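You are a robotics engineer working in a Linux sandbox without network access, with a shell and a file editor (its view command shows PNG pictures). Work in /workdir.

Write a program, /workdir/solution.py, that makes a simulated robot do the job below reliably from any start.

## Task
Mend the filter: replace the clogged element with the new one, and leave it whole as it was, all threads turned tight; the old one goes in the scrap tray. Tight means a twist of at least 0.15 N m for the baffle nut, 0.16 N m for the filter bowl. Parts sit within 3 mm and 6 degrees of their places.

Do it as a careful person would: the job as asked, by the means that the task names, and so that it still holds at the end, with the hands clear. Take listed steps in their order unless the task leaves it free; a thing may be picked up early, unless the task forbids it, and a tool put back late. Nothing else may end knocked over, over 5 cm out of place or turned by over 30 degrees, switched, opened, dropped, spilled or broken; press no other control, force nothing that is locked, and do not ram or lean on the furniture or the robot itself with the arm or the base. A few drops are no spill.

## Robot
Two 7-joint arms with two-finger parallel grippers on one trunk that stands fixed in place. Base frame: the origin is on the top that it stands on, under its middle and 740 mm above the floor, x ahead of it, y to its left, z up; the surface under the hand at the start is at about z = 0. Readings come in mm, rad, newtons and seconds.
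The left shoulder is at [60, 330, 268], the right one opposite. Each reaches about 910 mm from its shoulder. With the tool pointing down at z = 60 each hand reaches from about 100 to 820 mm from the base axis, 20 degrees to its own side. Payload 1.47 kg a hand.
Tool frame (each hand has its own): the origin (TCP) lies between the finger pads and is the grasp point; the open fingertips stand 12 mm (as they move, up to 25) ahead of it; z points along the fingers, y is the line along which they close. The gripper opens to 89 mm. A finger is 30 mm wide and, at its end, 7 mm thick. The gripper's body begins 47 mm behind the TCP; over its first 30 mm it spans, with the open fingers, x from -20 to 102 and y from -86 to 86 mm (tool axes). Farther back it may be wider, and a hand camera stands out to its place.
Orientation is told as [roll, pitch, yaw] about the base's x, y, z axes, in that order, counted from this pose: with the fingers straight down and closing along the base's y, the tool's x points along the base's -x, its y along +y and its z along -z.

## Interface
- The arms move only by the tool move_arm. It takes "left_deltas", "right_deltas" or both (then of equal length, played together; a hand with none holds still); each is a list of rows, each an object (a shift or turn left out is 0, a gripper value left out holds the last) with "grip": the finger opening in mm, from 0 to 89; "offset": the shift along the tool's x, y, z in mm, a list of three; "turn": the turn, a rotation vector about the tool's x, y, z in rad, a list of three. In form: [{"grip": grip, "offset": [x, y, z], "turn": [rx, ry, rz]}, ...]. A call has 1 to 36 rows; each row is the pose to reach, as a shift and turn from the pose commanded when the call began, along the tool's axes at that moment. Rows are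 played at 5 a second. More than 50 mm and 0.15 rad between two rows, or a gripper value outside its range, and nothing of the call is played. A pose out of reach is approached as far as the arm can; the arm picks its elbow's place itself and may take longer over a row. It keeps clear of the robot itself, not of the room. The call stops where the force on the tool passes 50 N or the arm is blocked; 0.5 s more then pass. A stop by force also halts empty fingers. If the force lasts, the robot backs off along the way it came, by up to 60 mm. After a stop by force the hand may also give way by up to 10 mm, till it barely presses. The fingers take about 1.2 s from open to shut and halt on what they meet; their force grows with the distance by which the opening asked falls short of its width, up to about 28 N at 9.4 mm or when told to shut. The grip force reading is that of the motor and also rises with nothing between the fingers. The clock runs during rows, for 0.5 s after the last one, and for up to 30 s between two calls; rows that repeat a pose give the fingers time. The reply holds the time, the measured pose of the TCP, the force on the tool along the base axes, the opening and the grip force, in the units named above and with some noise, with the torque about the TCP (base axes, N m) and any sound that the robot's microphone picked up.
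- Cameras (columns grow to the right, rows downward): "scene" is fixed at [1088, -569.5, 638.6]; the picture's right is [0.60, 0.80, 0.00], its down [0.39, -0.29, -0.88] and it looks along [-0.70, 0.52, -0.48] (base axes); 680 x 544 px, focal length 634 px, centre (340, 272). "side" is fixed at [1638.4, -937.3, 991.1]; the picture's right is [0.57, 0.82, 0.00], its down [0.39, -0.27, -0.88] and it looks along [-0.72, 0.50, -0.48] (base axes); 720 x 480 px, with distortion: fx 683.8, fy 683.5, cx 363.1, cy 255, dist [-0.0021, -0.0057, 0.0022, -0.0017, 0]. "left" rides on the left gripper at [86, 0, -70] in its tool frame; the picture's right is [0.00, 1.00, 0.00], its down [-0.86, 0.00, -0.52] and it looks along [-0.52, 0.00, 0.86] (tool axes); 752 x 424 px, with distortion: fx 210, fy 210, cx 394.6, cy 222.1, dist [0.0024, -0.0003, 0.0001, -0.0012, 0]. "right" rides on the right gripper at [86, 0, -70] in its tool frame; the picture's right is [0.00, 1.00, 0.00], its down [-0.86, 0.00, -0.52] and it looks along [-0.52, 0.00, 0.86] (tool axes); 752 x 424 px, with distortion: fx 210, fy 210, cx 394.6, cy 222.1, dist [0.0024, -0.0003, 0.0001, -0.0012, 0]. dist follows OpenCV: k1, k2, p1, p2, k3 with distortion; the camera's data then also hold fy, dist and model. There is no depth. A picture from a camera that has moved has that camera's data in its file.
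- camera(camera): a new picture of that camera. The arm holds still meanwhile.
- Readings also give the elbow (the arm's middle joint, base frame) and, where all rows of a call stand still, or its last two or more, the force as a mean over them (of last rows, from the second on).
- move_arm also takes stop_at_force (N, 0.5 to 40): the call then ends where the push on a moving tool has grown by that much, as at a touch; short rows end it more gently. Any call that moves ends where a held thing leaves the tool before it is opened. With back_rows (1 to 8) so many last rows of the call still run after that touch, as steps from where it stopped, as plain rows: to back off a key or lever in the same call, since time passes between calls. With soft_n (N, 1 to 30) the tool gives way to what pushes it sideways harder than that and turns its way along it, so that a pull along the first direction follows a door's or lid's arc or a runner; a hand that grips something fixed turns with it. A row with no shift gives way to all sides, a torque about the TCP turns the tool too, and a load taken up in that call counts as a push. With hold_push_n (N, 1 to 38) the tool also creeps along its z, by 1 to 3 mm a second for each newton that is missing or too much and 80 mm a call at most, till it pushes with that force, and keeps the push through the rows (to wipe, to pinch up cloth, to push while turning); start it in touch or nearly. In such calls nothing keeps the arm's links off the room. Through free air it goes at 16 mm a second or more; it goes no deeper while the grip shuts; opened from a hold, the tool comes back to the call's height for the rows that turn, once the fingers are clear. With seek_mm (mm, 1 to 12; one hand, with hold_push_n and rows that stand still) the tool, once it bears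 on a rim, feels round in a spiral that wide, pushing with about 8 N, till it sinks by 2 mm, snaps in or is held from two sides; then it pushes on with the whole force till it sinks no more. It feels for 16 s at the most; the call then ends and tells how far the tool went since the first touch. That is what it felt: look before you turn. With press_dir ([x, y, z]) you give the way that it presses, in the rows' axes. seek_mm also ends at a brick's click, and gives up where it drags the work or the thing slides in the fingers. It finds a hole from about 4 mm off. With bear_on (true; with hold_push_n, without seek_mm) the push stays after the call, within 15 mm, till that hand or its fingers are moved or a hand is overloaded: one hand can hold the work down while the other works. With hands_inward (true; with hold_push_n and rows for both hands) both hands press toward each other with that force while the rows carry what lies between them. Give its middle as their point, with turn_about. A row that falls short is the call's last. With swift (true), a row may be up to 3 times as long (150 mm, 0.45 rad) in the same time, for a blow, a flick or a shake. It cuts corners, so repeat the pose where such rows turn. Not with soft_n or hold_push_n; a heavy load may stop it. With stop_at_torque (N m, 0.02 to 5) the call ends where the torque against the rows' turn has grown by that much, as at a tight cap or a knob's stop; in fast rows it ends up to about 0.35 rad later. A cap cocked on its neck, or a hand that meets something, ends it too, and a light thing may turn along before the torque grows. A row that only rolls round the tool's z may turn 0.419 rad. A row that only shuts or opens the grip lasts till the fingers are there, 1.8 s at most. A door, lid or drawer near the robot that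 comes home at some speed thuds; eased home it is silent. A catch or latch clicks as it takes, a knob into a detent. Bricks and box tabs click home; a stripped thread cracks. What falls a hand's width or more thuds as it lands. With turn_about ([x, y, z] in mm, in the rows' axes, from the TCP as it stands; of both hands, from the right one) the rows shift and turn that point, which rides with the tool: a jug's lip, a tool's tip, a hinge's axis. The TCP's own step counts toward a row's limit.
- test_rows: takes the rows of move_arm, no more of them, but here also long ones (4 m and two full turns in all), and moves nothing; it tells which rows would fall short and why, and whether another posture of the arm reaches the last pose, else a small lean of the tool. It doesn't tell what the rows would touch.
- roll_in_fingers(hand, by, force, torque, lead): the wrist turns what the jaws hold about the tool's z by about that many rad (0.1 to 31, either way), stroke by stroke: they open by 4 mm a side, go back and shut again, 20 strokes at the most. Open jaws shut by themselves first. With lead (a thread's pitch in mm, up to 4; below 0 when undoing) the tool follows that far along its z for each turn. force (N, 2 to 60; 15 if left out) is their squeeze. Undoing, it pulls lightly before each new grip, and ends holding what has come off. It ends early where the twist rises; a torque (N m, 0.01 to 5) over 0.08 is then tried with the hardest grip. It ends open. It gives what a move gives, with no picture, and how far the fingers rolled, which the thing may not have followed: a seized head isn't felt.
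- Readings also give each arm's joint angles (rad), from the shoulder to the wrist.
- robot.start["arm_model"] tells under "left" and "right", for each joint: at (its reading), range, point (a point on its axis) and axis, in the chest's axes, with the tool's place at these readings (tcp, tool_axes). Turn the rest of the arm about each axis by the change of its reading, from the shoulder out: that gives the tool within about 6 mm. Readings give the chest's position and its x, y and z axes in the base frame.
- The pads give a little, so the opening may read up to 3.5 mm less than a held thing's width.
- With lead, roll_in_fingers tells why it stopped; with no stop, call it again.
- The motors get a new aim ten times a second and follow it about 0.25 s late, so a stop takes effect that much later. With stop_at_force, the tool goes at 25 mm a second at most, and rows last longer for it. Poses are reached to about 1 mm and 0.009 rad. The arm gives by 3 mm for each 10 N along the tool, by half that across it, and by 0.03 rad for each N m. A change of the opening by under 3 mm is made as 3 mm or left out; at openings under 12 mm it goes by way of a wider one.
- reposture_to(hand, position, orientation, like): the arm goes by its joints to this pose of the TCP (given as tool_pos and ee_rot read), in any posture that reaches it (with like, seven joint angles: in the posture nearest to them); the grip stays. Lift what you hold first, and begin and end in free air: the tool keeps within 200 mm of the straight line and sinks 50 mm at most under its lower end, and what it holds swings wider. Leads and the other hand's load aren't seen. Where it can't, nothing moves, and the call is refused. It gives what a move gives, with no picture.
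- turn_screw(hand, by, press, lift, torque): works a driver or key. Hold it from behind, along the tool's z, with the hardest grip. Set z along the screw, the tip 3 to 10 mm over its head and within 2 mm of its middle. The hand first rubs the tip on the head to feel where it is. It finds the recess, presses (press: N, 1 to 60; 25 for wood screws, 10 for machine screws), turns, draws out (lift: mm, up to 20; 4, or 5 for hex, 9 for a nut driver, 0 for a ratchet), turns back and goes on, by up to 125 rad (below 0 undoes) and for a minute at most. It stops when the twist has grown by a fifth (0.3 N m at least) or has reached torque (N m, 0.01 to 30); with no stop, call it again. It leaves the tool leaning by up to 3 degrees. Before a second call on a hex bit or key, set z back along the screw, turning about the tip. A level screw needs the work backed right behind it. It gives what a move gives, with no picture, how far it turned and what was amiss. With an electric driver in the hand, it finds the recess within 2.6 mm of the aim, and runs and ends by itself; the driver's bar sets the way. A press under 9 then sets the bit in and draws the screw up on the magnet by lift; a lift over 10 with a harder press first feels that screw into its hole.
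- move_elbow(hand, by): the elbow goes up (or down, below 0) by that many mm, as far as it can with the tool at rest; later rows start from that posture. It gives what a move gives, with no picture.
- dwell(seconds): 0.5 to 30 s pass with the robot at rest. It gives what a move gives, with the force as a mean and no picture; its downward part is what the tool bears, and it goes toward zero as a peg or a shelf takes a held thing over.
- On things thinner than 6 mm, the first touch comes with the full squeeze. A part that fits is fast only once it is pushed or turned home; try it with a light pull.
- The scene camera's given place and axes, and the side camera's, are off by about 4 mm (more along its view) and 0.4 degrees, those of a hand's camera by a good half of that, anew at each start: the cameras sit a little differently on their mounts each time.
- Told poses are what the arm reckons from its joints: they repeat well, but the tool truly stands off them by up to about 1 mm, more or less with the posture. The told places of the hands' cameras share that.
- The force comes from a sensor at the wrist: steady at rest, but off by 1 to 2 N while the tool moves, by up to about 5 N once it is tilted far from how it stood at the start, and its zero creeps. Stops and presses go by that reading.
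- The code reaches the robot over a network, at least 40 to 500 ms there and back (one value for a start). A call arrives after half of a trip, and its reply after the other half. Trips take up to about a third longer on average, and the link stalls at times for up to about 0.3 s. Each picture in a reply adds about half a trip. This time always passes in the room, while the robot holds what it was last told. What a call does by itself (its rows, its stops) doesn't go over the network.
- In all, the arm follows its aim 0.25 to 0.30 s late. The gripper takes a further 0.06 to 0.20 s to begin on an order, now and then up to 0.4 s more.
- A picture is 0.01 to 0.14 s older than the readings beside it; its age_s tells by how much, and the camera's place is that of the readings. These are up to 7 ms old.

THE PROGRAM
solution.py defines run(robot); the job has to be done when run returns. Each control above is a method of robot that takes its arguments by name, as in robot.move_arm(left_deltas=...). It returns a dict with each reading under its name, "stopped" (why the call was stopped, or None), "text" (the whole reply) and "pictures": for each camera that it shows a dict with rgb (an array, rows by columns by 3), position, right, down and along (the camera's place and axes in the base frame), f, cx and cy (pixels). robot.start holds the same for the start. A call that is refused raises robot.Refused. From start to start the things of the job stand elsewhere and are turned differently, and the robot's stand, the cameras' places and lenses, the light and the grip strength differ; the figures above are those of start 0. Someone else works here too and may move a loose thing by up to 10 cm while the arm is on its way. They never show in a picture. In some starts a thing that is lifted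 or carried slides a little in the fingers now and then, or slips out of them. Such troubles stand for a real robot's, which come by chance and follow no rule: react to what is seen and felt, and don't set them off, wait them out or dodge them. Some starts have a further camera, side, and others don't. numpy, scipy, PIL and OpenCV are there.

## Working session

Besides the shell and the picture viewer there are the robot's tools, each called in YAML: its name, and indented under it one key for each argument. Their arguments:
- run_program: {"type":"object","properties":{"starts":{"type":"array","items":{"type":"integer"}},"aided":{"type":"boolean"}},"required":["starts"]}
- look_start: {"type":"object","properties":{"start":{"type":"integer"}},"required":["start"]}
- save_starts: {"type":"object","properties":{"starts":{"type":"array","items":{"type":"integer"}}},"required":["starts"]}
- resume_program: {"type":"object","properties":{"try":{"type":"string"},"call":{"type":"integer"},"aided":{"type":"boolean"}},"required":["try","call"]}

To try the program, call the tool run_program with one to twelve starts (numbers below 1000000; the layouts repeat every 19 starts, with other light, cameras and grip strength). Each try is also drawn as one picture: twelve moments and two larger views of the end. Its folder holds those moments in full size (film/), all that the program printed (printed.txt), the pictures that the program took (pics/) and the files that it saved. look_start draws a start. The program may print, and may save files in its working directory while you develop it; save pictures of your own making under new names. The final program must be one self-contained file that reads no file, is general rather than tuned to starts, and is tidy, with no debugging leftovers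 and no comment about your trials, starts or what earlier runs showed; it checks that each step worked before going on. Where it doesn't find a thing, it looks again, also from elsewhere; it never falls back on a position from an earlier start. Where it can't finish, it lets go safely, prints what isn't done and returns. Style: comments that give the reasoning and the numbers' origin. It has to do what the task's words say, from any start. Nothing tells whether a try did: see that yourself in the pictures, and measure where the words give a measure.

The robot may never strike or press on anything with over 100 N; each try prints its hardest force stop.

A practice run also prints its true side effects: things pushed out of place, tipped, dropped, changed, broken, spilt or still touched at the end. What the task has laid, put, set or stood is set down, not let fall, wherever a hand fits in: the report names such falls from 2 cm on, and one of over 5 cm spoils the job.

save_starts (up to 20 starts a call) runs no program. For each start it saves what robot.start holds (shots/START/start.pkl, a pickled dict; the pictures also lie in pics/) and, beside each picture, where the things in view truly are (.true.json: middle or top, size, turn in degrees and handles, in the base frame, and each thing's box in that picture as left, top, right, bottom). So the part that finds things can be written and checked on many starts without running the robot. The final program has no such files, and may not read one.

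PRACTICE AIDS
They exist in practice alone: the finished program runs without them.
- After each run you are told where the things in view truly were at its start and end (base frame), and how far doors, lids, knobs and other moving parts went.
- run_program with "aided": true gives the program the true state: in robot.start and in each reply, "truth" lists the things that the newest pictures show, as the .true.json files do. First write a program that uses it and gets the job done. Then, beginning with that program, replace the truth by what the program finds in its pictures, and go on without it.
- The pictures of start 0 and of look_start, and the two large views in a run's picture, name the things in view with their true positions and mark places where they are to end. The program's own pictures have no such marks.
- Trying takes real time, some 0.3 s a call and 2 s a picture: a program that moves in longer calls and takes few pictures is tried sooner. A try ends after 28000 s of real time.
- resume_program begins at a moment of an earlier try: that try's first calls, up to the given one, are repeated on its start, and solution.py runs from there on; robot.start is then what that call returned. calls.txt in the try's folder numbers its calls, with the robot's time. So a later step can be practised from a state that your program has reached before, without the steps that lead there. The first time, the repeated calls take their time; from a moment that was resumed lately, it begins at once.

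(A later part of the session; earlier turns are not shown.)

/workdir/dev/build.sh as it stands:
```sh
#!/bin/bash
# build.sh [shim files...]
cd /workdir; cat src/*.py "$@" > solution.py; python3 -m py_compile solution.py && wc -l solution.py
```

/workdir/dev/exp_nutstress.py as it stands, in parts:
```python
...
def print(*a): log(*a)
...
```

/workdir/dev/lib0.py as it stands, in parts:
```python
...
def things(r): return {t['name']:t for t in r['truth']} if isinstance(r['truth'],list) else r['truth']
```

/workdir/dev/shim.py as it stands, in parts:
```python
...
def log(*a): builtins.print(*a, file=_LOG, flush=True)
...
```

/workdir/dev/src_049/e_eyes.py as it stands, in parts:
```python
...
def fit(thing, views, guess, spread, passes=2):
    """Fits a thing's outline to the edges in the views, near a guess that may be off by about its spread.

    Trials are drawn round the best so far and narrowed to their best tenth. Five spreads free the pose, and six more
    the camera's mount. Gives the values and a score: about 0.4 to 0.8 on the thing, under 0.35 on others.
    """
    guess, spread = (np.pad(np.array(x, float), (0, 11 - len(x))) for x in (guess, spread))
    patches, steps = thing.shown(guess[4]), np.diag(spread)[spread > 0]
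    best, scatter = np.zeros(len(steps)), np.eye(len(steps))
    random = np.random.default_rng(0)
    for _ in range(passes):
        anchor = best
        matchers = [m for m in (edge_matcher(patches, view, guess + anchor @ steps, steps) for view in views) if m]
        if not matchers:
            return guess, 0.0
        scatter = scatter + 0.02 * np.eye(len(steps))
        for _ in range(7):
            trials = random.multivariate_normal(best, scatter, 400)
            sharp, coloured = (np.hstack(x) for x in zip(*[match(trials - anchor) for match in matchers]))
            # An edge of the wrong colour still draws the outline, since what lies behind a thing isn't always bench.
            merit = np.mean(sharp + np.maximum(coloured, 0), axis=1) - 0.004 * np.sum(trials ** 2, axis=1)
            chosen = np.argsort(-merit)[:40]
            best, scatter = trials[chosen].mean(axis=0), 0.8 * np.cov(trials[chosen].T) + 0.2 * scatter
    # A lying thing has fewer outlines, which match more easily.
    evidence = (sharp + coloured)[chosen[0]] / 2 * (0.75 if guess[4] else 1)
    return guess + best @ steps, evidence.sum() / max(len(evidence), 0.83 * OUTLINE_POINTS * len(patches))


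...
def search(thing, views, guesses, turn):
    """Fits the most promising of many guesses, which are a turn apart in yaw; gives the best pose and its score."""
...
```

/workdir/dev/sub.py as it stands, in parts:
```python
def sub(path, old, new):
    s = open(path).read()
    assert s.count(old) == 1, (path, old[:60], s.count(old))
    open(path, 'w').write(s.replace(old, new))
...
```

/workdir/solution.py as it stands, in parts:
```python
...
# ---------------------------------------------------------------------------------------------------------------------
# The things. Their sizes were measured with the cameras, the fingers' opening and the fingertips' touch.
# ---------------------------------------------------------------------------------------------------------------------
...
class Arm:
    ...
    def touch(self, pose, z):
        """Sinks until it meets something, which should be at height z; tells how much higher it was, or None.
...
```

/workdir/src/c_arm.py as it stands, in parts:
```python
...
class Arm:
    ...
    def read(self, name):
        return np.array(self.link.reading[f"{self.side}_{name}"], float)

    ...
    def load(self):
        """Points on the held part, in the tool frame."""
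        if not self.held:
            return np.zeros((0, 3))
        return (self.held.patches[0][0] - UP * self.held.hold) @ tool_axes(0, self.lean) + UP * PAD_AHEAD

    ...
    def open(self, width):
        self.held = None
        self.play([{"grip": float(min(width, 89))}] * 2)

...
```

run_program:
  starts: [501,502,503,504,505,506,507,508,509,510,511,512]
  aided: true

```text
start 501: the program ran to its end; ended at 1001 s after 238 calls; force stops 0; side effects: none; picture: runs/053_start501/film.png
truly, at the start (base frame, mm): new element middle [514.0, -351.0, 17.0], turned 170.0 degrees; baffle nut middle [278.0, -146.0, 103.0], turned -45.0 degrees; filter bowl middle [278.0, -146.0, 101.0], turned -45.0 degrees; bowl guard middle [278.0, -146.0, 82.0], turned -45.0 degrees; clogged element middle [278.0, -146.0, 79.0], turned -45.0 degrees; filter scrap top [180.0, 86.0, 4.0], turned -81.0 degrees; leaflet middle [510.0, 89.0, 133.0], turned -51.0 degrees; scrap tray middle [180.0, 86.0, 15.0], turned -81.0 degrees
truly, at the end (base frame, mm): new element middle [277.0, -147.0, 79.0], turned -144.0 degrees; baffle nut middle [278.0, -146.0, 103.0], turned -53.0 degrees; filter bowl middle [278.0, -146.0, 101.0], turned -48.0 degrees; bowl guard middle [278.0, -146.0, 82.0], turned 176.0 degrees; clogged element middle [180.0, 85.0, 21.0], turned -65.0 degrees; filter scrap top [180.0, 86.0, 4.0], turned -81.0 degrees
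DROPPED bowl guard from [ 368. -276.  197.] to ([695.0, -283.0, 27.0], 90)
Setback: the bowl guard slipped out of the fingers.
The filter is mended.

start 502: the program ran to its end; ended at 982 s after 535 calls; force stops 0; side effects: filter guard on the floor; picture: runs/053_start502/film.png
truly, at the start (base frame, mm): new element middle [538.0, 174.0, 17.0], turned -69.0 degrees; baffle nut middle [600.0, 57.0, 103.0], turned 180.0 degrees; filter bowl middle [600.0, 57.0, 101.0], turned 180.0 degrees; bowl guard middle [600.0, 57.0, 82.0], turned 180.0 degrees; clogged element middle [600.0, 57.0, 79.0], turned 180.0 degrees; filter scrap top [870.0, -4.0, 4.0], turned -173.0 degrees
truly, at the end (base frame, mm): new element middle [538.0, 174.0, 17.0], turned -69.0 degrees; baffle nut middle [600.0, 57.0, 103.0], turned 180.0 degrees; filter bowl middle [600.0, 57.0, 101.0], turned 180.0 degrees; bowl guard middle [628.0, 922.0, -713.0], turned 16.0 degrees; clogged element middle [600.0, 57.0, 79.0], turned 180.0 degrees; filter scrap top [870.0, -4.0, 4.0], turned -173.0 degrees
DROPPED bowl guard from [640. 135. 225.] to ([629.0, 922.0, -713.0], 90)
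Setback: the bowl guard slipped out of the fingers.
Setback: can't find the bowl guard.
Setback: can't find the bowl guard.
Setback: can't find the bowl guard.
Setback: can't find the bowl guard.
Setback: can't find the bowl guard.
Setback: can't find the bowl guard.
Setback: can't find the bowl guard.
Setback: can't find the bowl guard.
Setback: can't find the bowl guard.
Setback: can't find the bowl guard.
Setback: can't find the bowl guard.
Not done: take off the bowl guard; unscrew the filter bowl; unscrew the baffle nut; scrap the clogged element; fit the new element; screw on the baffle nut; screw on the filter bowl; snap on the bowl guard.

start 503: the program ran to its end; ended at 858 s after 241 calls; force stops 0; side effects: filter old was dropped, not set down; picture: runs/053_start503/film.png
truly, at the start (base frame, mm): new element middle [618.0, -50.0, 17.0], turned -48.0 degrees; baffle nut middle [600.0, 57.0, 103.0], turned 180.0 degrees; filter bowl middle [600.0, 57.0, 101.0], turned 180.0 degrees; bowl guard middle [600.0, 57.0, 82.0], turned 180.0 degrees; clogged element middle [600.0, 57.0, 79.0], turned 180.0 degrees; filter scrap top [783.0, 122.0, 4.0], turned 161.0 degrees
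truly, at the end (base frame, mm): new element middle [618.0, -50.0, 17.0], turned -48.0 degrees; baffle nut middle [400.0, 256.0, 7.0], turned -150.0 degrees; filter bowl middle [380.0, 57.0, 51.0], turned 177.0 degrees; bowl guard middle [580.0, 256.0, 32.0], turned -161.0 degrees; clogged element middle [857.0, -182.0, 17.0], turned -133.0 degrees; filter scrap top [783.0, 122.0, 4.0], turned 161.0 degrees
DROPPED clogged element from [651.  74. 165.] to ([857.0, -182.0, 17.0], 180)
Setback: the clogged element slipped out of the fingers.
Setback: the clogged element is out of reach.
Setback: the clogged element is out of reach.
Setback: the clogged element is out of reach.
Setback: the clogged element is out of reach.
Setback: the clogged element is out of reach.
Setback: the clogged element is out of reach.
Setback: the clogged element is out of reach.
Setback: the clogged element is out of reach.
Setback: the clogged element is out of reach.
Setback: the clogged element is out of reach.
Setback: the clogged element is out of reach.
Not done: scrap the clogged element; fit the new element; screw on the baffle nut; screw on the filter bowl; snap on the bowl guard.

start 504: the program ran to its end; ended at 1073 s after 239 calls; force stops 0; side effects: none; picture: runs/053_start504/film.png
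truly, at the start (base frame, mm): new element middle [378.0, -82.0, 17.0], turned 87.0 degrees; baffle nut middle [243.0, -111.0, 103.0], turned -45.0 degrees; filter bowl middle [243.0, -111.0, 101.0], turned -45.0 degrees; bowl guard middle [243.0, -111.0, 82.0], turned -45.0 degrees; clogged element middle [243.0, -111.0, 79.0], turned -45.0 degrees; filter scrap top [137.0, 87.0, 4.0], turned -84.0 degrees; leaflet middle [586.0, 61.0, 133.0], turned -31.0 degrees; scrap tray middle [137.0, 87.0, 15.0], turned -84.0 degrees
truly, at the end (base frame, mm): new element middle [243.0, -112.0, 79.0], turned 99.0 degrees; baffle nut middle [243.0, -111.0, 103.0], turned -63.0 degrees; filter bowl middle [243.0, -111.0, 101.0], turned 167.0 degrees; bowl guard middle [243.0, -111.0, 82.0], turned -45.0 degrees; clogged element middle [122.0, 88.0, 21.0], turned -68.0 degrees; filter scrap top [124.0, 89.0, 4.0], turned -88.0 degrees
DROPPED filter bowl from [311. -27. 201.] to ([347.0, 56.0, 24.0], 90)
Setback: the filter bowl slipped out of the fingers.
The filter is mended.

start 505: the program ran to its end; ended at 1283 s after 348 calls; force stops 0; side effects: none; picture: runs/053_start505/film.png
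truly, at the start (base frame, mm): new element middle [403.0, -256.0, 17.0], turned 147.0 degrees; baffle nut middle [313.0, -182.0, 103.0], turned -45.0 degrees; filter bowl middle [313.0, -182.0, 101.0], turned -45.0 degrees; bowl guard middle [313.0, -182.0, 82.0], turned -45.0 degrees; clogged element middle [313.0, -182.0, 79.0], turned -45.0 degrees; filter scrap top [179.0, -48.0, 4.0], turned -19.0 degrees; leaflet middle [540.0, -8.0, 133.0], turned -48.0 degrees; scrap tray middle [179.0, -48.0, 15.0], turned -19.0 degrees
truly, at the end (base frame, mm): new element middle [313.0, -181.0, 79.0], turned -115.0 degrees; baffle nut middle [313.0, -182.0, 103.0], turned -55.0 degrees; filter bowl middle [313.0, -182.0, 101.0], turned -34.0 degrees; bowl guard middle [313.0, -182.0, 82.0], turned -46.0 degrees; clogged element middle [174.0, -48.0, 21.0], turned -6.0 degrees; filter scrap top [179.0, -48.0, 4.0], turned -19.0 degrees
Setback: the fingers missed the new element.
DROPPED new element from [ 422. -233.  166.] to ([459.0, -198.0, 13.0], 90)
Setback: the new element slipped out of the fingers.
Setback: the new element has moved.
Setback: the new element isn't where it was.
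Setback: the new element has moved.
Setback: the new element isn't where it was.
The filter is mended.

start 506: the program ran to its end; ended at 2001 s after 632 calls; force stops 0; side effects: none; picture: runs/053_start506/film.png
truly, at the start (base frame, mm): new element middle [623.0, -99.0, 17.0], turned -146.0 degrees; baffle nut middle [500.0, -57.0, 103.0], turned 0.0 degrees; filter bowl middle [500.0, -57.0, 101.0], turned 0.0 degrees; bowl guard middle [500.0, -57.0, 82.0], turned 0.0 degrees; clogged element middle [500.0, -57.0, 79.0], turned 0.0 degrees; filter scrap top [206.0, -23.0, 4.0], turned -13.0 degrees; leaflet middle [582.0, 218.0, 133.0], turned 8.0 degrees; scrap tray middle [206.0, -23.0, 15.0], turned -13.0 degrees
truly, at the end (base frame, mm): new element middle [500.0, -57.0, 79.0], turned -137.0 degrees; baffle nut middle [500.0, -57.0, 103.0], turned -27.0 degrees; filter bowl middle [500.0, -57.0, 101.0], turned 12.0 degrees; bowl guard middle [500.0, -57.0, 82.0], turned 7.0 degrees; clogged element middle [206.0, -25.0, 21.0], turned 32.0 degrees; filter scrap top [206.0, -23.0, 4.0], turned -13.0 degrees
DROPPED bowl guard from [ 509. -111.  252.] to ([521.0, -154.0, 32.0], 180)
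Setback: the bowl guard slipped out of the fingers.
Setback: the bowl guard didn't snap home.
Setback: the bowl guard didn't snap home.
Setback: the bowl guard didn't snap home.
Setback: the bowl guard slipped out of the fingers.
Setback: the bowl guard slipped out of the fingers.
Setback: the bowl guard slipped out of the fingers.
The filter is mended.

start 507: the program ran to its end; ended at 1018 s after 237 calls; force stops 0; side effects: none; picture: runs/053_start507/film.png
truly, at the start (base frame, mm): new element middle [457.0, -343.0, 17.0], turned 13.0 degrees; baffle nut middle [207.0, -217.0, 103.0], turned -45.0 degrees; filter bowl middle [207.0, -217.0, 101.0], turned -45.0 degrees; bowl guard middle [207.0, -217.0, 82.0], turned -45.0 degrees; clogged element middle [207.0, -217.0, 79.0], turned -45.0 degrees; filter scrap top [104.0, 102.0, 4.0], turned -67.0 degrees; leaflet middle [511.0, -69.0, 133.0], turned -32.0 degrees; scrap tray middle [104.0, 102.0, 15.0], turned -67.0 degrees
truly, at the end (base frame, mm): new element middle [208.0, -218.0, 79.0], turned -180.0 degrees; baffle nut middle [207.0, -217.0, 103.0], turned -50.0 degrees; filter bowl middle [207.0, -217.0, 101.0], turned -32.0 degrees; bowl guard middle [207.0, -217.0, 82.0], turned -45.0 degrees; clogged element middle [100.0, 98.0, 17.0], turned -41.0 degrees; filter scrap top [104.0, 103.0, 4.0], turned -67.0 degrees
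DROPPED clogged element from [214. -73. 162.] to ([371.0, -155.0, 13.0], 90)
Setback: the clogged element slipped out of the fingers.
The filter is mended.

start 508: the program ran to its end; ended at 1000 s after 250 calls; force stops 0; side effects: none; picture: runs/053_start508/film.png
truly, at the start (base frame, mm): new element middle [425.0, -104.0, 17.0], turned 89.0 degrees; baffle nut middle [313.0, -182.0, 103.0], turned -45.0 degrees; filter bowl middle [313.0, -182.0, 101.0], turned -45.0 degrees; bowl guard middle [313.0, -182.0, 82.0], turned -45.0 degrees; clogged element middle [313.0, -182.0, 79.0], turned -45.0 degrees; filter scrap top [203.0, -32.0, 4.0], turned -60.0 degrees; leaflet middle [633.0, -49.0, 133.0], turned -43.0 degrees; scrap tray middle [203.0, -32.0, 15.0], turned -60.0 degrees
truly, at the end (base frame, mm): new element middle [313.0, -182.0, 79.0], turned 171.0 degrees; baffle nut middle [313.0, -182.0, 103.0], turned -73.0 degrees; filter bowl middle [313.0, -182.0, 101.0], turned -32.0 degrees; bowl guard middle [313.0, -182.0, 82.0], turned -44.0 degrees; clogged element middle [206.0, -33.0, 21.0], turned -29.0 degrees; filter scrap top [203.0, -32.0, 4.0], turned -60.0 degrees
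DROPPED new element from [ 328. -173.  174.] to ([448.0, -45.0, 17.0], 180)
Setback: the new element slipped out of the fingers.
Setback: the new element isn't on the filter.
The filter is mended.

start 509: the program ran to its end; ended at 1986 s after 685 calls; force stops 0; side effects: filter guard on the floor; picture: runs/053_start509/film.png
truly, at the start (base frame, mm): new element middle [415.0, 123.0, 17.0], turned -167.0 degrees; baffle nut middle [600.0, 57.0, 103.0], turned 180.0 degrees; filter bowl middle [600.0, 57.0, 101.0], turned 180.0 degrees; bowl guard middle [600.0, 57.0, 82.0], turned 180.0 degrees; clogged element middle [600.0, 57.0, 79.0], turned 180.0 degrees; filter scrap top [866.0, 147.0, 4.0], turned 150.0 degrees; leaflet middle [593.0, -217.0, 133.0], turned 165.0 degrees
truly, at the end (base frame, mm): new element middle [600.0, 57.0, 79.0], turned -168.0 degrees; baffle nut middle [600.0, 57.0, 103.0], turned 177.0 degrees; filter bowl middle [600.0, 57.0, 101.0], turned -169.0 degrees; bowl guard middle [661.0, 572.0, -713.0], turned 28.0 degrees; clogged element middle [851.0, 157.0, 21.0], turned -165.0 degrees; filter scrap top [866.0, 147.0, 4.0], turned 150.0 degrees
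DROPPED bowl guard from [609. 180. 212.] to ([660.0, 572.0, -713.0], 90)
Setback: the bowl guard slipped out of the fingers.
Setback: can't find the bowl guard.
Setback: can't find the bowl guard.
Setback: can't find the bowl guard.
Setback: can't find the bowl guard.
Setback: can't find the bowl guard.
Setback: can't find the bowl guard.
Setback: can't find the bowl guard.
Setback: can't find the bowl guard.
Setback: can't find the bowl guard.
Setback: can't find the bowl guard.
Setback: can't find the bowl guard.
Not done: snap on the bowl guard.

start 510: the program ran to its end; ended at 1021 s after 246 calls; force stops 0; side effects: none; picture: runs/053_start510/film.png
truly, at the start (base frame, mm): new element middle [657.0, 134.0, 17.0], turned -49.0 degrees; baffle nut middle [600.0, 57.0, 103.0], turned 180.0 degrees; filter bowl middle [600.0, 57.0, 101.0], turned 180.0 degrees; bowl guard middle [600.0, 57.0, 82.0], turned 180.0 degrees; clogged element middle [600.0, 57.0, 79.0], turned 180.0 degrees; filter scrap top [888.0, 127.0, 4.0], turned 147.0 degrees
truly, at the end (base frame, mm): new element middle [601.0, 57.0, 79.0], turned 7.0 degrees; baffle nut middle [600.0, 57.0, 103.0], turned 174.0 degrees; filter bowl middle [600.0, 57.0, 101.0], turned -168.0 degrees; bowl guard middle [600.0, 57.0, 82.0], turned -53.0 degrees; clogged element middle [873.0, 137.0, 21.0], turned -166.0 degrees; filter scrap top [888.0, 127.0, 4.0], turned 147.0 degrees
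DROPPED bowl guard from [598.  84. 252.] to ([590.0, 276.0, 32.0], 0)
Setback: the bowl guard slipped out of the fingers.
Setback: the bowl guard isn't on the filter.
The filter is mended.

start 511: the program ran to its end; ended at 963 s after 224 calls; force stops 0; side effects: none; picture: runs/053_start511/film.png
truly, at the start (base frame, mm): new element middle [215.0, -222.0, 17.0], turned 127.0 degrees; baffle nut middle [193.0, 50.0, 103.0], turned -90.0 degrees; filter bowl middle [193.0, 50.0, 101.0], turned -90.0 degrees; bowl guard middle [193.0, 50.0, 82.0], turned -90.0 degrees; clogged element middle [193.0, 50.0, 79.0], turned -90.0 degrees; filter scrap top [217.0, 221.0, 4.0], turned -113.0 degrees; leaflet middle [508.0, -39.0, 133.0], turned -89.0 degrees; scrap tray middle [217.0, 221.0, 15.0], turned -113.0 degrees
truly, at the end (base frame, mm): new element middle [193.0, 50.0, 79.0], turned 136.0 degrees; baffle nut middle [193.0, 50.0, 103.0], turned -118.0 degrees; filter bowl middle [193.0, 50.0, 101.0], turned -85.0 degrees; bowl guard middle [193.0, 50.0, 82.0], turned -91.0 degrees; clogged element middle [220.0, 222.0, 21.0], turned -60.0 degrees; filter scrap top [217.0, 221.0, 4.0], turned -113.0 degrees
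DROPPED filter bowl from [216.  46. 220.] to ([294.0, 46.0, 51.0], 0)
Setback: the filter bowl slipped out of the fingers.
Setback: the filter bowl isn't on the filter.
The filter is mended.

start 512: the program ran to its end; ended at 1245 s after 462 calls; force stops 0; side effects: none; picture: runs/053_start512/film.png
truly, at the start (base frame, mm): new element middle [194.0, -278.0, 17.0], turned -4.0 degrees; baffle nut middle [193.0, -50.0, 103.0], turned -90.0 degrees; filter bowl middle [193.0, -50.0, 101.0], turned -90.0 degrees; bowl guard middle [193.0, -50.0, 82.0], turned -90.0 degrees; clogged element middle [193.0, -50.0, 79.0], turned -90.0 degrees; filter scrap top [284.0, 227.0, 4.0], turned -55.0 degrees; leaflet middle [501.0, -48.0, 133.0], turned -93.0 degrees; scrap tray middle [284.0, 227.0, 15.0], turned -55.0 degrees
truly, at the end (base frame, mm): new element middle [193.0, -50.0, 79.0], turned 57.0 degrees; baffle nut middle [193.0, -50.0, 103.0], turned -123.0 degrees; filter bowl middle [193.0, -50.0, 101.0], turned -79.0 degrees; bowl guard middle [193.0, -50.0, 82.0], turned -87.0 degrees; clogged element middle [281.0, 223.0, 17.0], turned -40.0 degrees; filter scrap top [285.0, 228.0, 4.0], turned -54.0 degrees
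DROPPED clogged element from [232.  57. 163.] to ([205.0, 184.0, 13.0], 90)
Setback: the clogged element slipped out of the fingers.
Setback: the clogged element is out of reach.
Setback: the clogged element is out of reach.
The filter is mended.
```

```bash
cd /workdir && python3 - <<'EOF'
import glob,re,os
n=0;s=0
for d in sorted(glob.glob('runs/*_start*')):
    p=d+'/printed.txt'
    if not os.path.exists(p): continue
    t=open(p).read()
    lg=open(d+'/log.txt').read() if os.path.exists(d+'/log.txt') else ''
    if 'DROPPED' in t or 'DROPPED' in lg: continue
    if 'mended' not in t and 'Not done' not in t: continue
    n+=1
    sl=re.findall(r'the ([a-z ]+) slipped',t)
    if sl:
        s+=1
        where=''
        if lg:
            L=lg.split('\n')
            for i,l in enumerate(L):
                if 'slipped out' in l:
                    mv=[x for x in L[:i] if ' move ' in x][-2:]
                    where+=' | '+' -> '.join(re.search(r'\[[^\]]*\]',x).group(0) for x in mv)
        print(d[5:],sl,'OK' if 'mended' in t else 'FAIL',where[:150])
print(n,s)
EOF
```

```text
021_start57 ['baffle nut'] OK  | [679.6, -98.5, 28.8] -> [680.3, -98.5, 142.1]
024_start80 ['baffle nut', 'new element'] OK  | [313.1, -182.1, 153.8] -> [371.4, -44.9, 149.9] | [425.2, -161.3, 34.6] -> [424.8, -161.4, 133.3]
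026_start108 ['baffle nut'] OK  | [188.4, -36.7, 37.3] -> [188.2, -36.6, 38.6]
026_start110 ['baffle nut'] OK  | [459.3, 36.4, 59.3] -> [461.0, 36.1, 38.3]
038_start343 ['clogged element'] OK  | [207.9, -76.0, 103.2] -> [207.1, -75.7, 123.7]
039_start397 ['bowl guard', 'bowl guard', 'bowl guard'] OK  | [194.6, -113.6, 186.0] -> [197.8, -14.7, 246.7] | [235.0, -177.8, 183.9] -> [204.4, -182.0, 184.8] | [238.2, -151.7, 37.6] -> [238.6, -152.1, 157.2
039_start403 ['new element'] OK  | [424.3, -159.8, 34.9] -> [423.6, -160.5, 113.2]
041_start1016 ['baffle nut'] OK 
041_start1018 ['bowl guard'] OK 
042_start777001 ['new element', 'baffle nut'] FAIL 
106 10
```

```bash
cd /workdir && dev/build.sh && python3 - <<'EOF'
import ast,re,collections
src=open('solution.py').read()
t=ast.parse(src)
names=set()
for n in ast.walk(t):
    if isinstance(n,(ast.FunctionDef,ast.ClassDef)): names.add(n.name)
    if isinstance(n,ast.Name) and isinstance(n.ctx,ast.Store): names.add(n.id)
    if isinstance(n,ast.Attribute) and isinstance(n.ctx,ast.Store): names.add(n.attr)
    if isinstance(n,ast.alias): names.add(n.asname or n.name)
    if isinstance(n,ast.arg): names.add(n.arg)
c=collections.Counter(re.findall(r'\w+',src))
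print([n for n in names if c[n]<2])
for f in ast.walk(t):
    if isinstance(f,ast.FunctionDef):
        st={n.id for n in ast.walk(f) if isinstance(n,ast.Name) and isinstance(n.ctx,ast.Store)}|{a.arg for a in f.args.args}
        ld={n.id for n in ast.walk(f) if isinstance(n,ast.Name) and isinstance(n.ctx,ast.Load)}
        u=st-ld-{'_','self'}
        if u: print(f.name,u)
print(max(map(len,src.split('\n'))), re.findall(r'open\([\'"]|pickle|truth|trial\b|start \d',src))
EOF
cp solution.py dev/solution_054.py; cp -r src dev/src_054
```

```text
1445 solution.py
['run']
120 ['trial']
```

run_program:
  starts: [2001,2002,2003,2004,2005,2006,2007,2008,2009,2010,2011,2012]

```text
start 2001: the program ran to its end; ended at 1030 s after 201 calls; force stops 0; side effects: none; picture: runs/054_start2001/film.png
truly, at the start (base frame, mm): new element middle [128.0, -91.0, 17.0], turned 119.0 degrees; baffle nut middle [193.0, -150.0, 103.0], turned -90.0 degrees; filter bowl middle [193.0, -150.0, 101.0], turned -90.0 degrees; bowl guard middle [193.0, -150.0, 82.0], turned -90.0 degrees; clogged element middle [193.0, -150.0, 79.0], turned -90.0 degrees; filter scrap top [192.0, 142.0, 4.0], turned -113.0 degrees; scrap tray middle [192.0, 142.0, 15.0], turned -113.0 degrees; leaflet middle [590.0, -84.0, 133.0], turned -80.0 degrees
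truly, at the end (base frame, mm): new element middle [193.0, -151.0, 79.0], turned -169.0 degrees; baffle nut middle [193.0, -150.0, 103.0], turned -134.0 degrees; filter bowl middle [193.0, -150.0, 101.0], turned -76.0 degrees; bowl guard middle [193.0, -150.0, 82.0], turned -91.0 degrees; clogged element middle [199.0, 161.0, 21.0], turned -69.0 degrees; filter scrap top [192.0, 142.0, 4.0], turned -113.0 degrees
The filter is mended.

start 2002: the program ran to its end; ended at 953 s after 193 calls; force stops 0; side effects: none; picture: runs/054_start2002/film.png
truly, at the start (base frame, mm): new element middle [514.0, -351.0, 17.0], turned 170.0 degrees; baffle nut middle [278.0, -146.0, 103.0], turned -45.0 degrees; filter bowl middle [278.0, -146.0, 101.0], turned -45.0 degrees; bowl guard middle [278.0, -146.0, 82.0], turned -45.0 degrees; clogged element middle [278.0, -146.0, 79.0], turned -45.0 degrees; filter scrap top [180.0, 86.0, 4.0], turned -81.0 degrees; leaflet middle [510.0, 89.0, 133.0], turned -51.0 degrees; scrap tray middle [180.0, 86.0, 15.0], turned -81.0 degrees
truly, at the end (base frame, mm): new element middle [278.0, -146.0, 79.0], turned -147.0 degrees; baffle nut middle [278.0, -146.0, 103.0], turned -51.0 degrees; filter bowl middle [278.0, -146.0, 101.0], turned -33.0 degrees; bowl guard middle [278.0, -146.0, 82.0], turned -46.0 degrees; clogged element middle [179.0, 87.0, 21.0], turned -65.0 degrees; filter scrap top [180.0, 86.0, 4.0], turned -81.0 degrees
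The filter is mended.

start 2003: the program ran to its end; ended at 941 s after 216 calls; force stops 0; side effects: none; picture: runs/054_start2003/film.png
truly, at the start (base frame, mm): new element middle [538.0, 174.0, 17.0], turned -69.0 degrees; baffle nut middle [600.0, 57.0, 103.0], turned 180.0 degrees; filter bowl middle [600.0, 57.0, 101.0], turned 180.0 degrees; bowl guard middle [600.0, 57.0, 82.0], turned 180.0 degrees; clogged element middle [600.0, 57.0, 79.0], turned 180.0 degrees; filter scrap top [870.0, -4.0, 4.0], turned -173.0 degrees
truly, at the end (base frame, mm): new element middle [599.0, 57.0, 79.0], turned -56.0 degrees; baffle nut middle [600.0, 57.0, 103.0], turned 176.0 degrees; filter bowl middle [600.0, 57.0, 101.0], turned -179.0 degrees; bowl guard middle [600.0, 57.0, 82.0], turned -180.0 degrees; clogged element middle [855.0, -4.0, 21.0], turned -175.0 degrees; filter scrap top [870.0, -4.0, 4.0], turned -173.0 degrees
Setback: the new element slipped out of the fingers.
The filter is mended.

start 2004: the program ran to its end; ended at 948 s after 197 calls; force stops 0; side effects: none; picture: runs/054_start2004/film.png
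truly, at the start (base frame, mm): new element middle [618.0, -50.0, 17.0], turned -48.0 degrees; baffle nut middle [600.0, 57.0, 103.0], turned 180.0 degrees; filter bowl middle [600.0, 57.0, 101.0], turned 180.0 degrees; bowl guard middle [600.0, 57.0, 82.0], turned 180.0 degrees; clogged element middle [600.0, 57.0, 79.0], turned 180.0 degrees; filter scrap top [783.0, 122.0, 4.0], turned 161.0 degrees
truly, at the end (base frame, mm): new element middle [600.0, 57.0, 79.0], turned -40.0 degrees; baffle nut middle [600.0, 57.0, 103.0], turned 136.0 degrees; filter bowl middle [600.0, 57.0, 101.0], turned -161.0 degrees; bowl guard middle [600.0, 57.0, 82.0], turned 179.0 degrees; clogged element middle [765.0, 126.0, 21.0], turned -169.0 degrees; filter scrap top [783.0, 122.0, 4.0], turned 161.0 degrees
The filter is mended.

start 2005: the program ran to its end; ended at 921 s after 199 calls; force stops 0; side effects: none; picture: runs/054_start2005/film.png
truly, at the start (base frame, mm): new element middle [378.0, -82.0, 17.0], turned 87.0 degrees; baffle nut middle [243.0, -111.0, 103.0], turned -45.0 degrees; filter bowl middle [243.0, -111.0, 101.0], turned -45.0 degrees; bowl guard middle [243.0, -111.0, 82.0], turned -45.0 degrees; clogged element middle [243.0, -111.0, 79.0], turned -45.0 degrees; filter scrap top [137.0, 87.0, 4.0], turned -84.0 degrees; leaflet middle [586.0, 61.0, 133.0], turned -31.0 degrees; scrap tray middle [137.0, 87.0, 15.0], turned -84.0 degrees
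truly, at the end (base frame, mm): new element middle [242.0, -111.0, 79.0], turned 100.0 degrees; baffle nut middle [243.0, -111.0, 103.0], turned -73.0 degrees; filter bowl middle [243.0, -111.0, 101.0], turned -32.0 degrees; bowl guard middle [243.0, -111.0, 82.0], turned -45.0 degrees; clogged element middle [136.0, 86.0, 21.0], turned -70.0 degrees; filter scrap top [137.0, 87.0, 4.0], turned -84.0 degrees
The filter is mended.

start 2006: the program ran to its end; ended at 1040 s after 212 calls; force stops 0; side effects: none; picture: runs/054_start2006/film.png
truly, at the start (base frame, mm): new element middle [403.0, -256.0, 17.0], turned 147.0 degrees; baffle nut middle [313.0, -182.0, 103.0], turned -45.0 degrees; filter bowl middle [313.0, -182.0, 101.0], turned -45.0 degrees; bowl guard middle [313.0, -182.0, 82.0], turned -45.0 degrees; clogged element middle [313.0, -182.0, 79.0], turned -45.0 degrees; filter scrap top [179.0, -48.0, 4.0], turned -19.0 degrees; leaflet middle [540.0, -8.0, 133.0], turned -48.0 degrees; scrap tray middle [179.0, -48.0, 15.0], turned -19.0 degrees
truly, at the end (base frame, mm): new element middle [313.0, -181.0, 79.0], turned -177.0 degrees; baffle nut middle [313.0, -182.0, 103.0], turned -57.0 degrees; filter bowl middle [313.0, -182.0, 101.0], turned -37.0 degrees; bowl guard middle [313.0, -182.0, 82.0], turned -30.0 degrees; clogged element middle [181.0, -47.0, 21.0], turned -8.0 degrees; filter scrap top [179.0, -48.0, 4.0], turned -19.0 degrees
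Setback: the bowl guard slipped out of the fingers.
The filter is mended.

start 2007: the program ran to its end; ended at 998 s after 215 calls; force stops 0; side effects: none; picture: runs/054_start2007/film.png
truly, at the start (base frame, mm): new element middle [623.0, -99.0, 17.0], turned -146.0 degrees; baffle nut middle [500.0, -57.0, 103.0], turned 0.0 degrees; filter bowl middle [500.0, -57.0, 101.0], turned 0.0 degrees; bowl guard middle [500.0, -57.0, 82.0], turned 0.0 degrees; clogged element middle [500.0, -57.0, 79.0], turned 0.0 degrees; filter scrap top [206.0, -23.0, 4.0], turned -13.0 degrees; leaflet middle [582.0, 218.0, 133.0], turned 8.0 degrees; scrap tray middle [206.0, -23.0, 15.0], turned -13.0 degrees
truly, at the end (base frame, mm): new element middle [500.0, -56.0, 79.0], turned -137.0 degrees; baffle nut middle [500.0, -57.0, 103.0], turned -17.0 degrees; filter bowl middle [500.0, -57.0, 101.0], turned 13.0 degrees; bowl guard middle [500.0, -57.0, 82.0], turned 0.0 degrees; clogged element middle [203.0, -24.0, 21.0], turned 29.0 degrees; filter scrap top [206.0, -23.0, 4.0], turned -13.0 degrees
The filter is mended.

start 2008: the program ran to its end; ended at 974 s after 222 calls; force stops 0; side effects: none; picture: runs/054_start2008/film.png
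truly, at the start (base frame, mm): new element middle [457.0, -343.0, 17.0], turned 13.0 degrees; baffle nut middle [207.0, -217.0, 103.0], turned -45.0 degrees; filter bowl middle [207.0, -217.0, 101.0], turned -45.0 degrees; bowl guard middle [207.0, -217.0, 82.0], turned -45.0 degrees; clogged element middle [207.0, -217.0, 79.0], turned -45.0 degrees; filter scrap top [104.0, 102.0, 4.0], turned -67.0 degrees; leaflet middle [511.0, -69.0, 133.0], turned -32.0 degrees; scrap tray middle [104.0, 102.0, 15.0], turned -67.0 degrees
truly, at the end (base frame, mm): new element middle [207.0, -217.0, 79.0], turned -56.0 degrees; baffle nut middle [207.0, -217.0, 103.0], turned -58.0 degrees; filter bowl middle [207.0, -217.0, 101.0], turned -51.0 degrees; bowl guard middle [207.0, -217.0, 82.0], turned -47.0 degrees; clogged element middle [103.0, 102.0, 21.0], turned -25.0 degrees; filter scrap top [104.0, 102.0, 4.0], turned -67.0 degrees
The filter is mended.

start 2009: the program ran to its end; ended at 920 s after 201 calls; force stops 0; side effects: none; picture: runs/054_start2009/film.png
truly, at the start (base frame, mm): new element middle [425.0, -104.0, 17.0], turned 89.0 degrees; baffle nut middle [313.0, -182.0, 103.0], turned -45.0 degrees; filter bowl middle [313.0, -182.0, 101.0], turned -45.0 degrees; bowl guard middle [313.0, -182.0, 82.0], turned -45.0 degrees; clogged element middle [313.0, -182.0, 79.0], turned -45.0 degrees; filter scrap top [203.0, -32.0, 4.0], turned -60.0 degrees; leaflet middle [633.0, -49.0, 133.0], turned -43.0 degrees; scrap tray middle [203.0, -32.0, 15.0], turned -60.0 degrees
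truly, at the end (base frame, mm): new element middle [313.0, -182.0, 79.0], turned 88.0 degrees; baffle nut middle [313.0, -182.0, 103.0], turned -37.0 degrees; filter bowl middle [313.0, -182.0, 101.0], turned -33.0 degrees; bowl guard middle [313.0, -182.0, 82.0], turned -44.0 degrees; clogged element middle [202.0, -27.0, 21.0], turned -28.0 degrees; filter scrap top [203.0, -32.0, 4.0], turned -60.0 degrees
Setback: the baffle nut has moved.
The filter is mended.

start 2010: the program ran to its end; ended at 929 s after 198 calls; force stops 0; side effects: none; picture: runs/054_start2010/film.png
truly, at the start (base frame, mm): new element middle [415.0, 123.0, 17.0], turned -167.0 degrees; baffle nut middle [600.0, 57.0, 103.0], turned 180.0 degrees; filter bowl middle [600.0, 57.0, 101.0], turned 180.0 degrees; bowl guard middle [600.0, 57.0, 82.0], turned 180.0 degrees; clogged element middle [600.0, 57.0, 79.0], turned 180.0 degrees; filter scrap top [866.0, 147.0, 4.0], turned 150.0 degrees; leaflet middle [593.0, -217.0, 133.0], turned 165.0 degrees
truly, at the end (base frame, mm): new element middle [600.0, 57.0, 79.0], turned -171.0 degrees; baffle nut middle [600.0, 57.0, 103.0], turned 163.0 degrees; filter bowl middle [600.0, 57.0, 101.0], turned -173.0 degrees; bowl guard middle [600.0, 57.0, 82.0], turned 180.0 degrees; clogged element middle [849.0, 159.0, 21.0], turned -165.0 degrees; filter scrap top [866.0, 147.0, 4.0], turned 150.0 degrees
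The filter is mended.

start 2011: the program ran to its end; ended at 933 s after 194 calls; force stops 0; side effects: none; picture: runs/054_start2011/film.png
truly, at the start (base frame, mm): new element middle [657.0, 134.0, 17.0], turned -49.0 degrees; baffle nut middle [600.0, 57.0, 103.0], turned 180.0 degrees; filter bowl middle [600.0, 57.0, 101.0], turned 180.0 degrees; bowl guard middle [600.0, 57.0, 82.0], turned 180.0 degrees; filter scrap top [888.0, 127.0, 4.0], turned 147.0 degrees; leaflet middle [698.0, -268.0, 133.0], turned -173.0 degrees
truly, at the end (base frame, mm): new element middle [601.0, 57.0, 79.0], turned 13.0 degrees; baffle nut middle [600.0, 57.0, 103.0], turned 166.0 degrees; filter bowl middle [600.0, 57.0, 101.0], turned -168.0 degrees; bowl guard middle [600.0, 57.0, 82.0], turned 178.0 degrees; clogged element middle [876.0, 136.0, 21.0], turned -151.0 degrees; filter scrap top [888.0, 127.0, 4.0], turned 147.0 degrees
The filter is mended.

start 2012: the program ran to its end; ended at 947 s after 198 calls; force stops 0; side effects: none; picture: runs/054_start2012/film.png
truly, at the start (base frame, mm): new element middle [215.0, -222.0, 17.0], turned 127.0 degrees; baffle nut middle [193.0, 50.0, 103.0], turned -90.0 degrees; filter bowl middle [193.0, 50.0, 101.0], turned -90.0 degrees; bowl guard middle [193.0, 50.0, 82.0], turned -90.0 degrees; clogged element middle [193.0, 50.0, 79.0], turned -90.0 degrees; filter scrap top [217.0, 221.0, 4.0], turned -113.0 degrees; leaflet middle [508.0, -39.0, 133.0], turned -89.0 degrees; scrap tray middle [217.0, 221.0, 15.0], turned -113.0 degrees
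truly, at the end (base frame, mm): new element middle [193.0, 49.0, 79.0], turned 136.0 degrees; baffle nut middle [193.0, 50.0, 103.0], turned -110.0 degrees; filter bowl middle [193.0, 50.0, 101.0], turned -78.0 degrees; bowl guard middle [193.0, 50.0, 82.0], turned -91.0 degrees; clogged element middle [219.0, 221.0, 21.0], turned -60.0 degrees; filter scrap top [217.0, 221.0, 4.0], turned -113.0 degrees
The filter is mended.
```

View /workdir/runs/054_start2006/film.png

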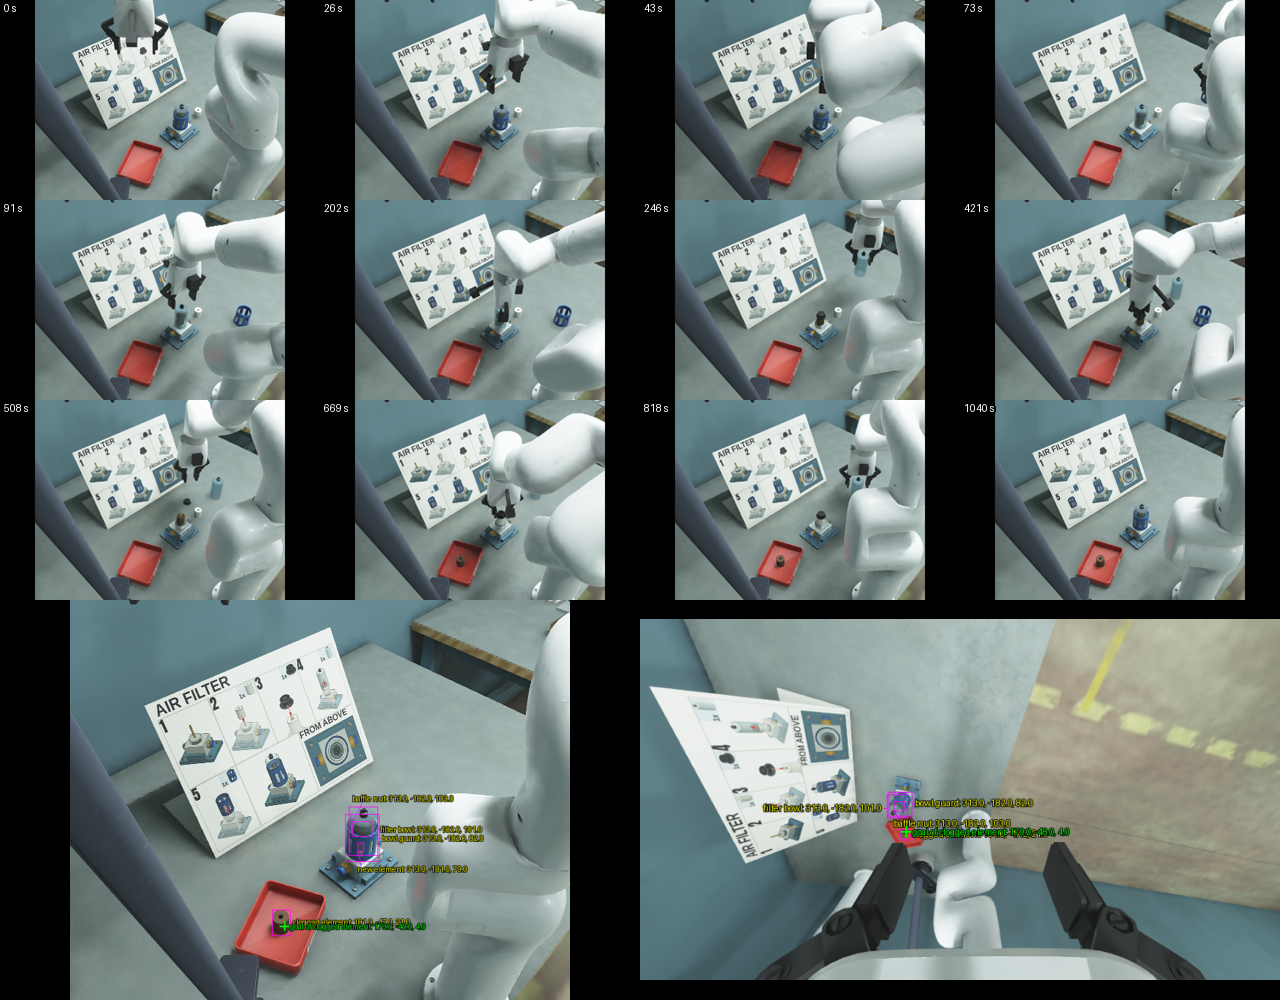

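```bash
cd /workdir; grep -n "trial" solution.py; ls runs/054_start2006
```

```text
693:    """A function that tells, for trial changes of the values, how sharp and how rightly coloured the outline is.
696:    is drawn once and taken to move in proportion, so that hundreds of trials cost little.
730:            trials = random.multivariate_normal(best, scatter, 400)
731:            sharp, coloured = (np.hstack(x) for x in zip(*[match(trials - anchor) for match in matchers]))
733:            merit = np.mean(sharp + np.maximum(coloured, 0), axis=1) - 0.004 * np.sum(trials ** 2, axis=1)
735:            best, scatter = trials[chosen].mean(axis=0), 0.8 * np.cov(trials[chosen].T) + 0.2 * scatter
calls.txt
film
film.png
pics
printed.txt
solution.py
```

```bash
cd /workdir && for s in 501 508 511; do echo == $s; awk '/>> mount baffle/{p=1} p' runs/053_start$s/log.txt | grep ' roll \[' | grep -i torque | sed 's/.*J=\[[^]]*\]//' | cut -c1-260; done; python3 - <<'EOF'
import json,glob
f=sorted(glob.glob('shots/0/pics/*scene.true.json'))[0]
d=json.load(open(f))
for t in (d if isinstance(d,list) else d.get('things',d)): print({k:t[k] for k in t if k in('name','size')})
EOF
```

```text
== 501
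 ['fingers rolled: 2.304', 'strokes: 3', 'stopped: the twist at the wrist rose to the torque asked for']
 ['fingers rolled: 0.506', 'strokes: 2', 'stopped: the twist at the wrist rose to the torque asked for']
 ['fingers rolled: 0.349', 'strokes: 2', 'stopped: the twist at the wrist rose to the torque asked for']
 ['fingers rolled: 18.309', 'strokes: 8', 'stopped: the twist at the wrist rose to the torque asked for']
 ['fingers rolled: 0.017', 'strokes: 2', 'stopped: the twist at the wrist rose to the torque asked for']
 ['fingers rolled: 0.017', 'strokes: 2', 'stopped: the twist at the wrist rose to the torque asked for']
== 508
 ['fingers rolled: 2.339', 'strokes: 3', 'stopped: the twist at the wrist rose to the torque asked for']
 ['fingers rolled: 0.017', 'strokes: 2', 'stopped: the twist at the wrist rose to the torque asked for']
 ['fingers rolled: 18.343', 'strokes: 8', 'stopped: the twist at the wrist rose to the torque asked for']
 ['fingers rolled: 0.017', 'strokes: 2', 'stopped: the twist at the wrist rose to the torque asked for']
 ['fingers rolled: 0.017', 'strokes: 2', 'stopped: the twist at the wrist rose to the torque asked for']
== 511
 ['fingers rolled: 2.286', 'strokes: 3', 'stopped: the twist at the wrist rose to the torque asked for']
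 ['fingers rolled: 0.0', 'strokes: 2', 'stopped: the twist at the wrist rose to the torque asked for']
 ['fingers rolled: 2.286', 'strokes: 3', 'stopped: the twist at the wrist rose to the torque asked for']
 ['fingers rolled: 0.0', 'strokes: 2', 'stopped: the twist at the wrist rose to the torque asked for']
 ['fingers rolled: 0.0', 'strokes: 2', 'stopped: the twist at the wrist rose to the torque asked for']
{'name': 'new element', 'size': [27.0, 26.0, 34.0]}
{'name': 'baffle nut', 'size': [33.0, 31.0, 14.0]}
{'name': 'filter bowl', 'size': [47.0, 46.0, 102.0]}
{'name': 'bowl guard', 'size': [54.0, 54.0, 64.0]}
{'name': 'clogged element', 'size': [27.0, 26.0, 34.0]}
{'name': 'filter scrap', 'size': [134.0, 104.0]}
{'name': 'leaflet', 'size': [420.0, 193.0, 265.0]}
{'name': 'scrap tray', 'size': [140.0, 110.0, 30.0]}
```

```bash
cd /workdir && for s in 511 508; do echo == $s; awk '/>> mount baffle/{p=1} p' runs/053_start$s/log.txt | grep -e '^-- roll' -e '^>> mount' -e Setback -e height_of -e ' roll \[' | sed 's/.*J=\[[^]]*\]//' | cut -c1-170; done
```

```text
== 511
>> mount baffle nut
 ['fingers rolled: 19.199', 'strokes: 7']
-- roll left baffle nut 31 30 -> (19.2,) cpu 0.0
 ['fingers rolled: 15.708', 'strokes: 6']
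-- roll left baffle nut 31 30 -> (15.71,) cpu 0.0
 ['fingers rolled: 2.286', 'strokes: 3', 'stopped: the twist at the wrist rose to the torque asked for']
-- roll left baffle nut 31 30 -> (2.29,the twist at the wrist rose to the torque asked for) cpu 0.0
 ['fingers rolled: 0.995', 'strokes: 2']
-- roll left baffle nut 1 30 -> (1.0,) cpu 0.0
 ['fingers rolled: 0.0', 'strokes: 2', 'stopped: the twist at the wrist rose to the torque asked for']
-- roll left baffle nut 1 30 -> (0.0,the twist at the wrist rose to the torque asked for) cpu 0.0
-- height_of left baffle nut [192.72, 50.3, 125.0, 2.01, 0.0] 9 -> -0.1 cpu 0.0
>> mount filter bowl
Setback: the filter bowl slipped out of the fingers.
>> mount filter bowl
-- height_of left filter bowl [192.72, 50.3, 125.0, 2.01, 0.0] 11 -> None cpu 0.0
Setback: the filter bowl isn't on the filter.
>> mount filter bowl
 ['fingers rolled: 16.057', 'strokes: 6']
-- roll left filter bowl 31 30 -> (16.06,) cpu 0.0
 ['fingers rolled: 2.286', 'strokes: 3', 'stopped: the twist at the wrist rose to the torque asked for']
-- roll left filter bowl 31 30 -> (2.29,the twist at the wrist rose to the torque asked for) cpu 0.0
 ['fingers rolled: 0.0', 'strokes: 2', 'stopped: the twist at the wrist rose to the torque asked for']
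-- roll left filter bowl 1 30 -> (0.0,the twist at the wrist rose to the torque asked for) cpu 0.0
 ['fingers rolled: 0.0', 'strokes: 2', 'stopped: the twist at the wrist rose to the torque asked for']
-- roll left filter bowl 1 30 -> (0.0,the twist at the wrist rose to the torque asked for) cpu 0.0
-- height_of left filter bowl [192.72, 50.3, 125.0, 2.01, 0.0] 11 -> -0.3 cpu 0.0
>> mount bowl guard
== 508
>> mount baffle nut
 ['fingers rolled: 19.199', 'strokes: 7']
-- roll right baffle nut 31 30 -> (19.2,) cpu 0.0
 ['fingers rolled: 15.708', 'strokes: 6']
-- roll right baffle nut 31 30 -> (15.71,) cpu 0.0
 ['fingers rolled: 2.339', 'strokes: 3', 'stopped: the twist at the wrist rose to the torque asked for']
-- roll right baffle nut 31 30 -> (2.34,the twist at the wrist rose to the torque asked for) cpu 0.0
 ['fingers rolled: 0.995', 'strokes: 2']
-- roll right baffle nut 1 30 -> (1.0,) cpu 0.0
 ['fingers rolled: 0.017', 'strokes: 2', 'stopped: the twist at the wrist rose to the torque asked for']
-- roll right baffle nut 1 30 -> (0.02,the twist at the wrist rose to the torque asked for) cpu 0.0
-- height_of right baffle nut [314.01, -181.5, 125.0, 3.67, 0.0] 9 -> -0.4 cpu 0.0
>> mount filter bowl
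 ['fingers rolled: 18.343', 'strokes: 8', 'stopped: the twist at the wrist rose to the torque asked for']
-- roll right filter bowl 31 30 -> (18.34,the twist at the wrist rose to the torque asked for) cpu 0.0
 ['fingers rolled: 0.017', 'strokes: 2', 'stopped: the twist at the wrist rose to the torque asked for']
-- roll right filter bowl 1 30 -> (0.02,the twist at the wrist rose to the torque asked for) cpu 0.0
 ['fingers rolled: 0.017', 'strokes: 2', 'stopped: the twist at the wrist rose to the torque asked for']
-- roll right filter bowl 1 30 -> (0.02,the twist at the wrist rose to the torque asked for) cpu 0.0
-- height_of right filter bowl [314.01, -181.5, 125.0, 3.67, 0.0] 11 -> -0.4 cpu 0.0
>> mount bowl guard
```

```bash
cd /workdir && python3 - <<'EOF'
import sys; sys.path.insert(0,'dev')
from sub import *
sub(A, "# The things. Their sizes were measured with the cameras, the fingers' opening and the fingertips' touch.",
       "# The things. Outer sizes are their nominal ones; the rest was measured with the cameras and the fingers.")
s=open('src/e_eyes.py').read()
s=s.replace("for trial changes of the values","for small changes of the values").replace("hundreds of trials cost","hundreds of changes cost")
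s=s.replace("    Trials are drawn round the best so far and narrowed to their best tenth. Five spreads free the pose, and six more\n","    Samples are drawn round the best so far and narrowed to their best tenth. Five spreads free the pose, and six more\n")
s=s.replace("trials","samples")
open('src/e_eyes.py','w').write(s)
EOF
dev/build.sh; grep -n -i -e trial -e "earlier" -e debug solution.py; awk 'length > 120 {print FILENAME": "FNR": "length}' solution.py; diff dev/solution_054.py solution.py; cp solution.py dev/solution_055.py; cp -r src dev/src_055
```

```text
1445 solution.py
68c68
< # The things. Their sizes were measured with the cameras, the fingers' opening and the fingertips' touch.
---
> # The things. Outer sizes are their nominal ones; the rest was measured with the cameras and the fingers.
693c693
<     """A function that tells, for trial changes of the values, how sharp and how rightly coloured the outline is.
---
>     """A function that tells, for small changes of the values, how sharp and how rightly coloured the outline is.
696c696
<     is drawn once and taken to move in proportion, so that hundreds of trials cost little.
---
>     is drawn once and taken to move in proportion, so that hundreds of changes cost little.
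716c716
<     Trials are drawn round the best so far and narrowed to their best tenth. Five spreads free the pose, and six more
---
>     Samples are drawn round the best so far and narrowed to their best tenth. Five spreads free the pose, and six more
730,731c730,731
<             trials = random.multivariate_normal(best, scatter, 400)
<             sharp, coloured = (np.hstack(x) for x in zip(*[match(trials - anchor) for match in matchers]))
---
>             samples = random.multivariate_normal(best, scatter, 400)
>             sharp, coloured = (np.hstack(x) for x in zip(*[match(samples - anchor) for match in matchers]))
733c733
<             merit = np.mean(sharp + np.maximum(coloured, 0), axis=1) - 0.004 * np.sum(trials ** 2, axis=1)
---
>             merit = np.mean(sharp + np.maximum(coloured, 0), axis=1) - 0.004 * np.sum(samples ** 2, axis=1)
735c735
<             best, scatter = trials[chosen].mean(axis=0), 0.8 * np.cov(trials[chosen].T) + 0.2 * scatter
---
>             best, scatter = samples[chosen].mean(axis=0), 0.8 * np.cov(samples[chosen].T) + 0.2 * scatter
```

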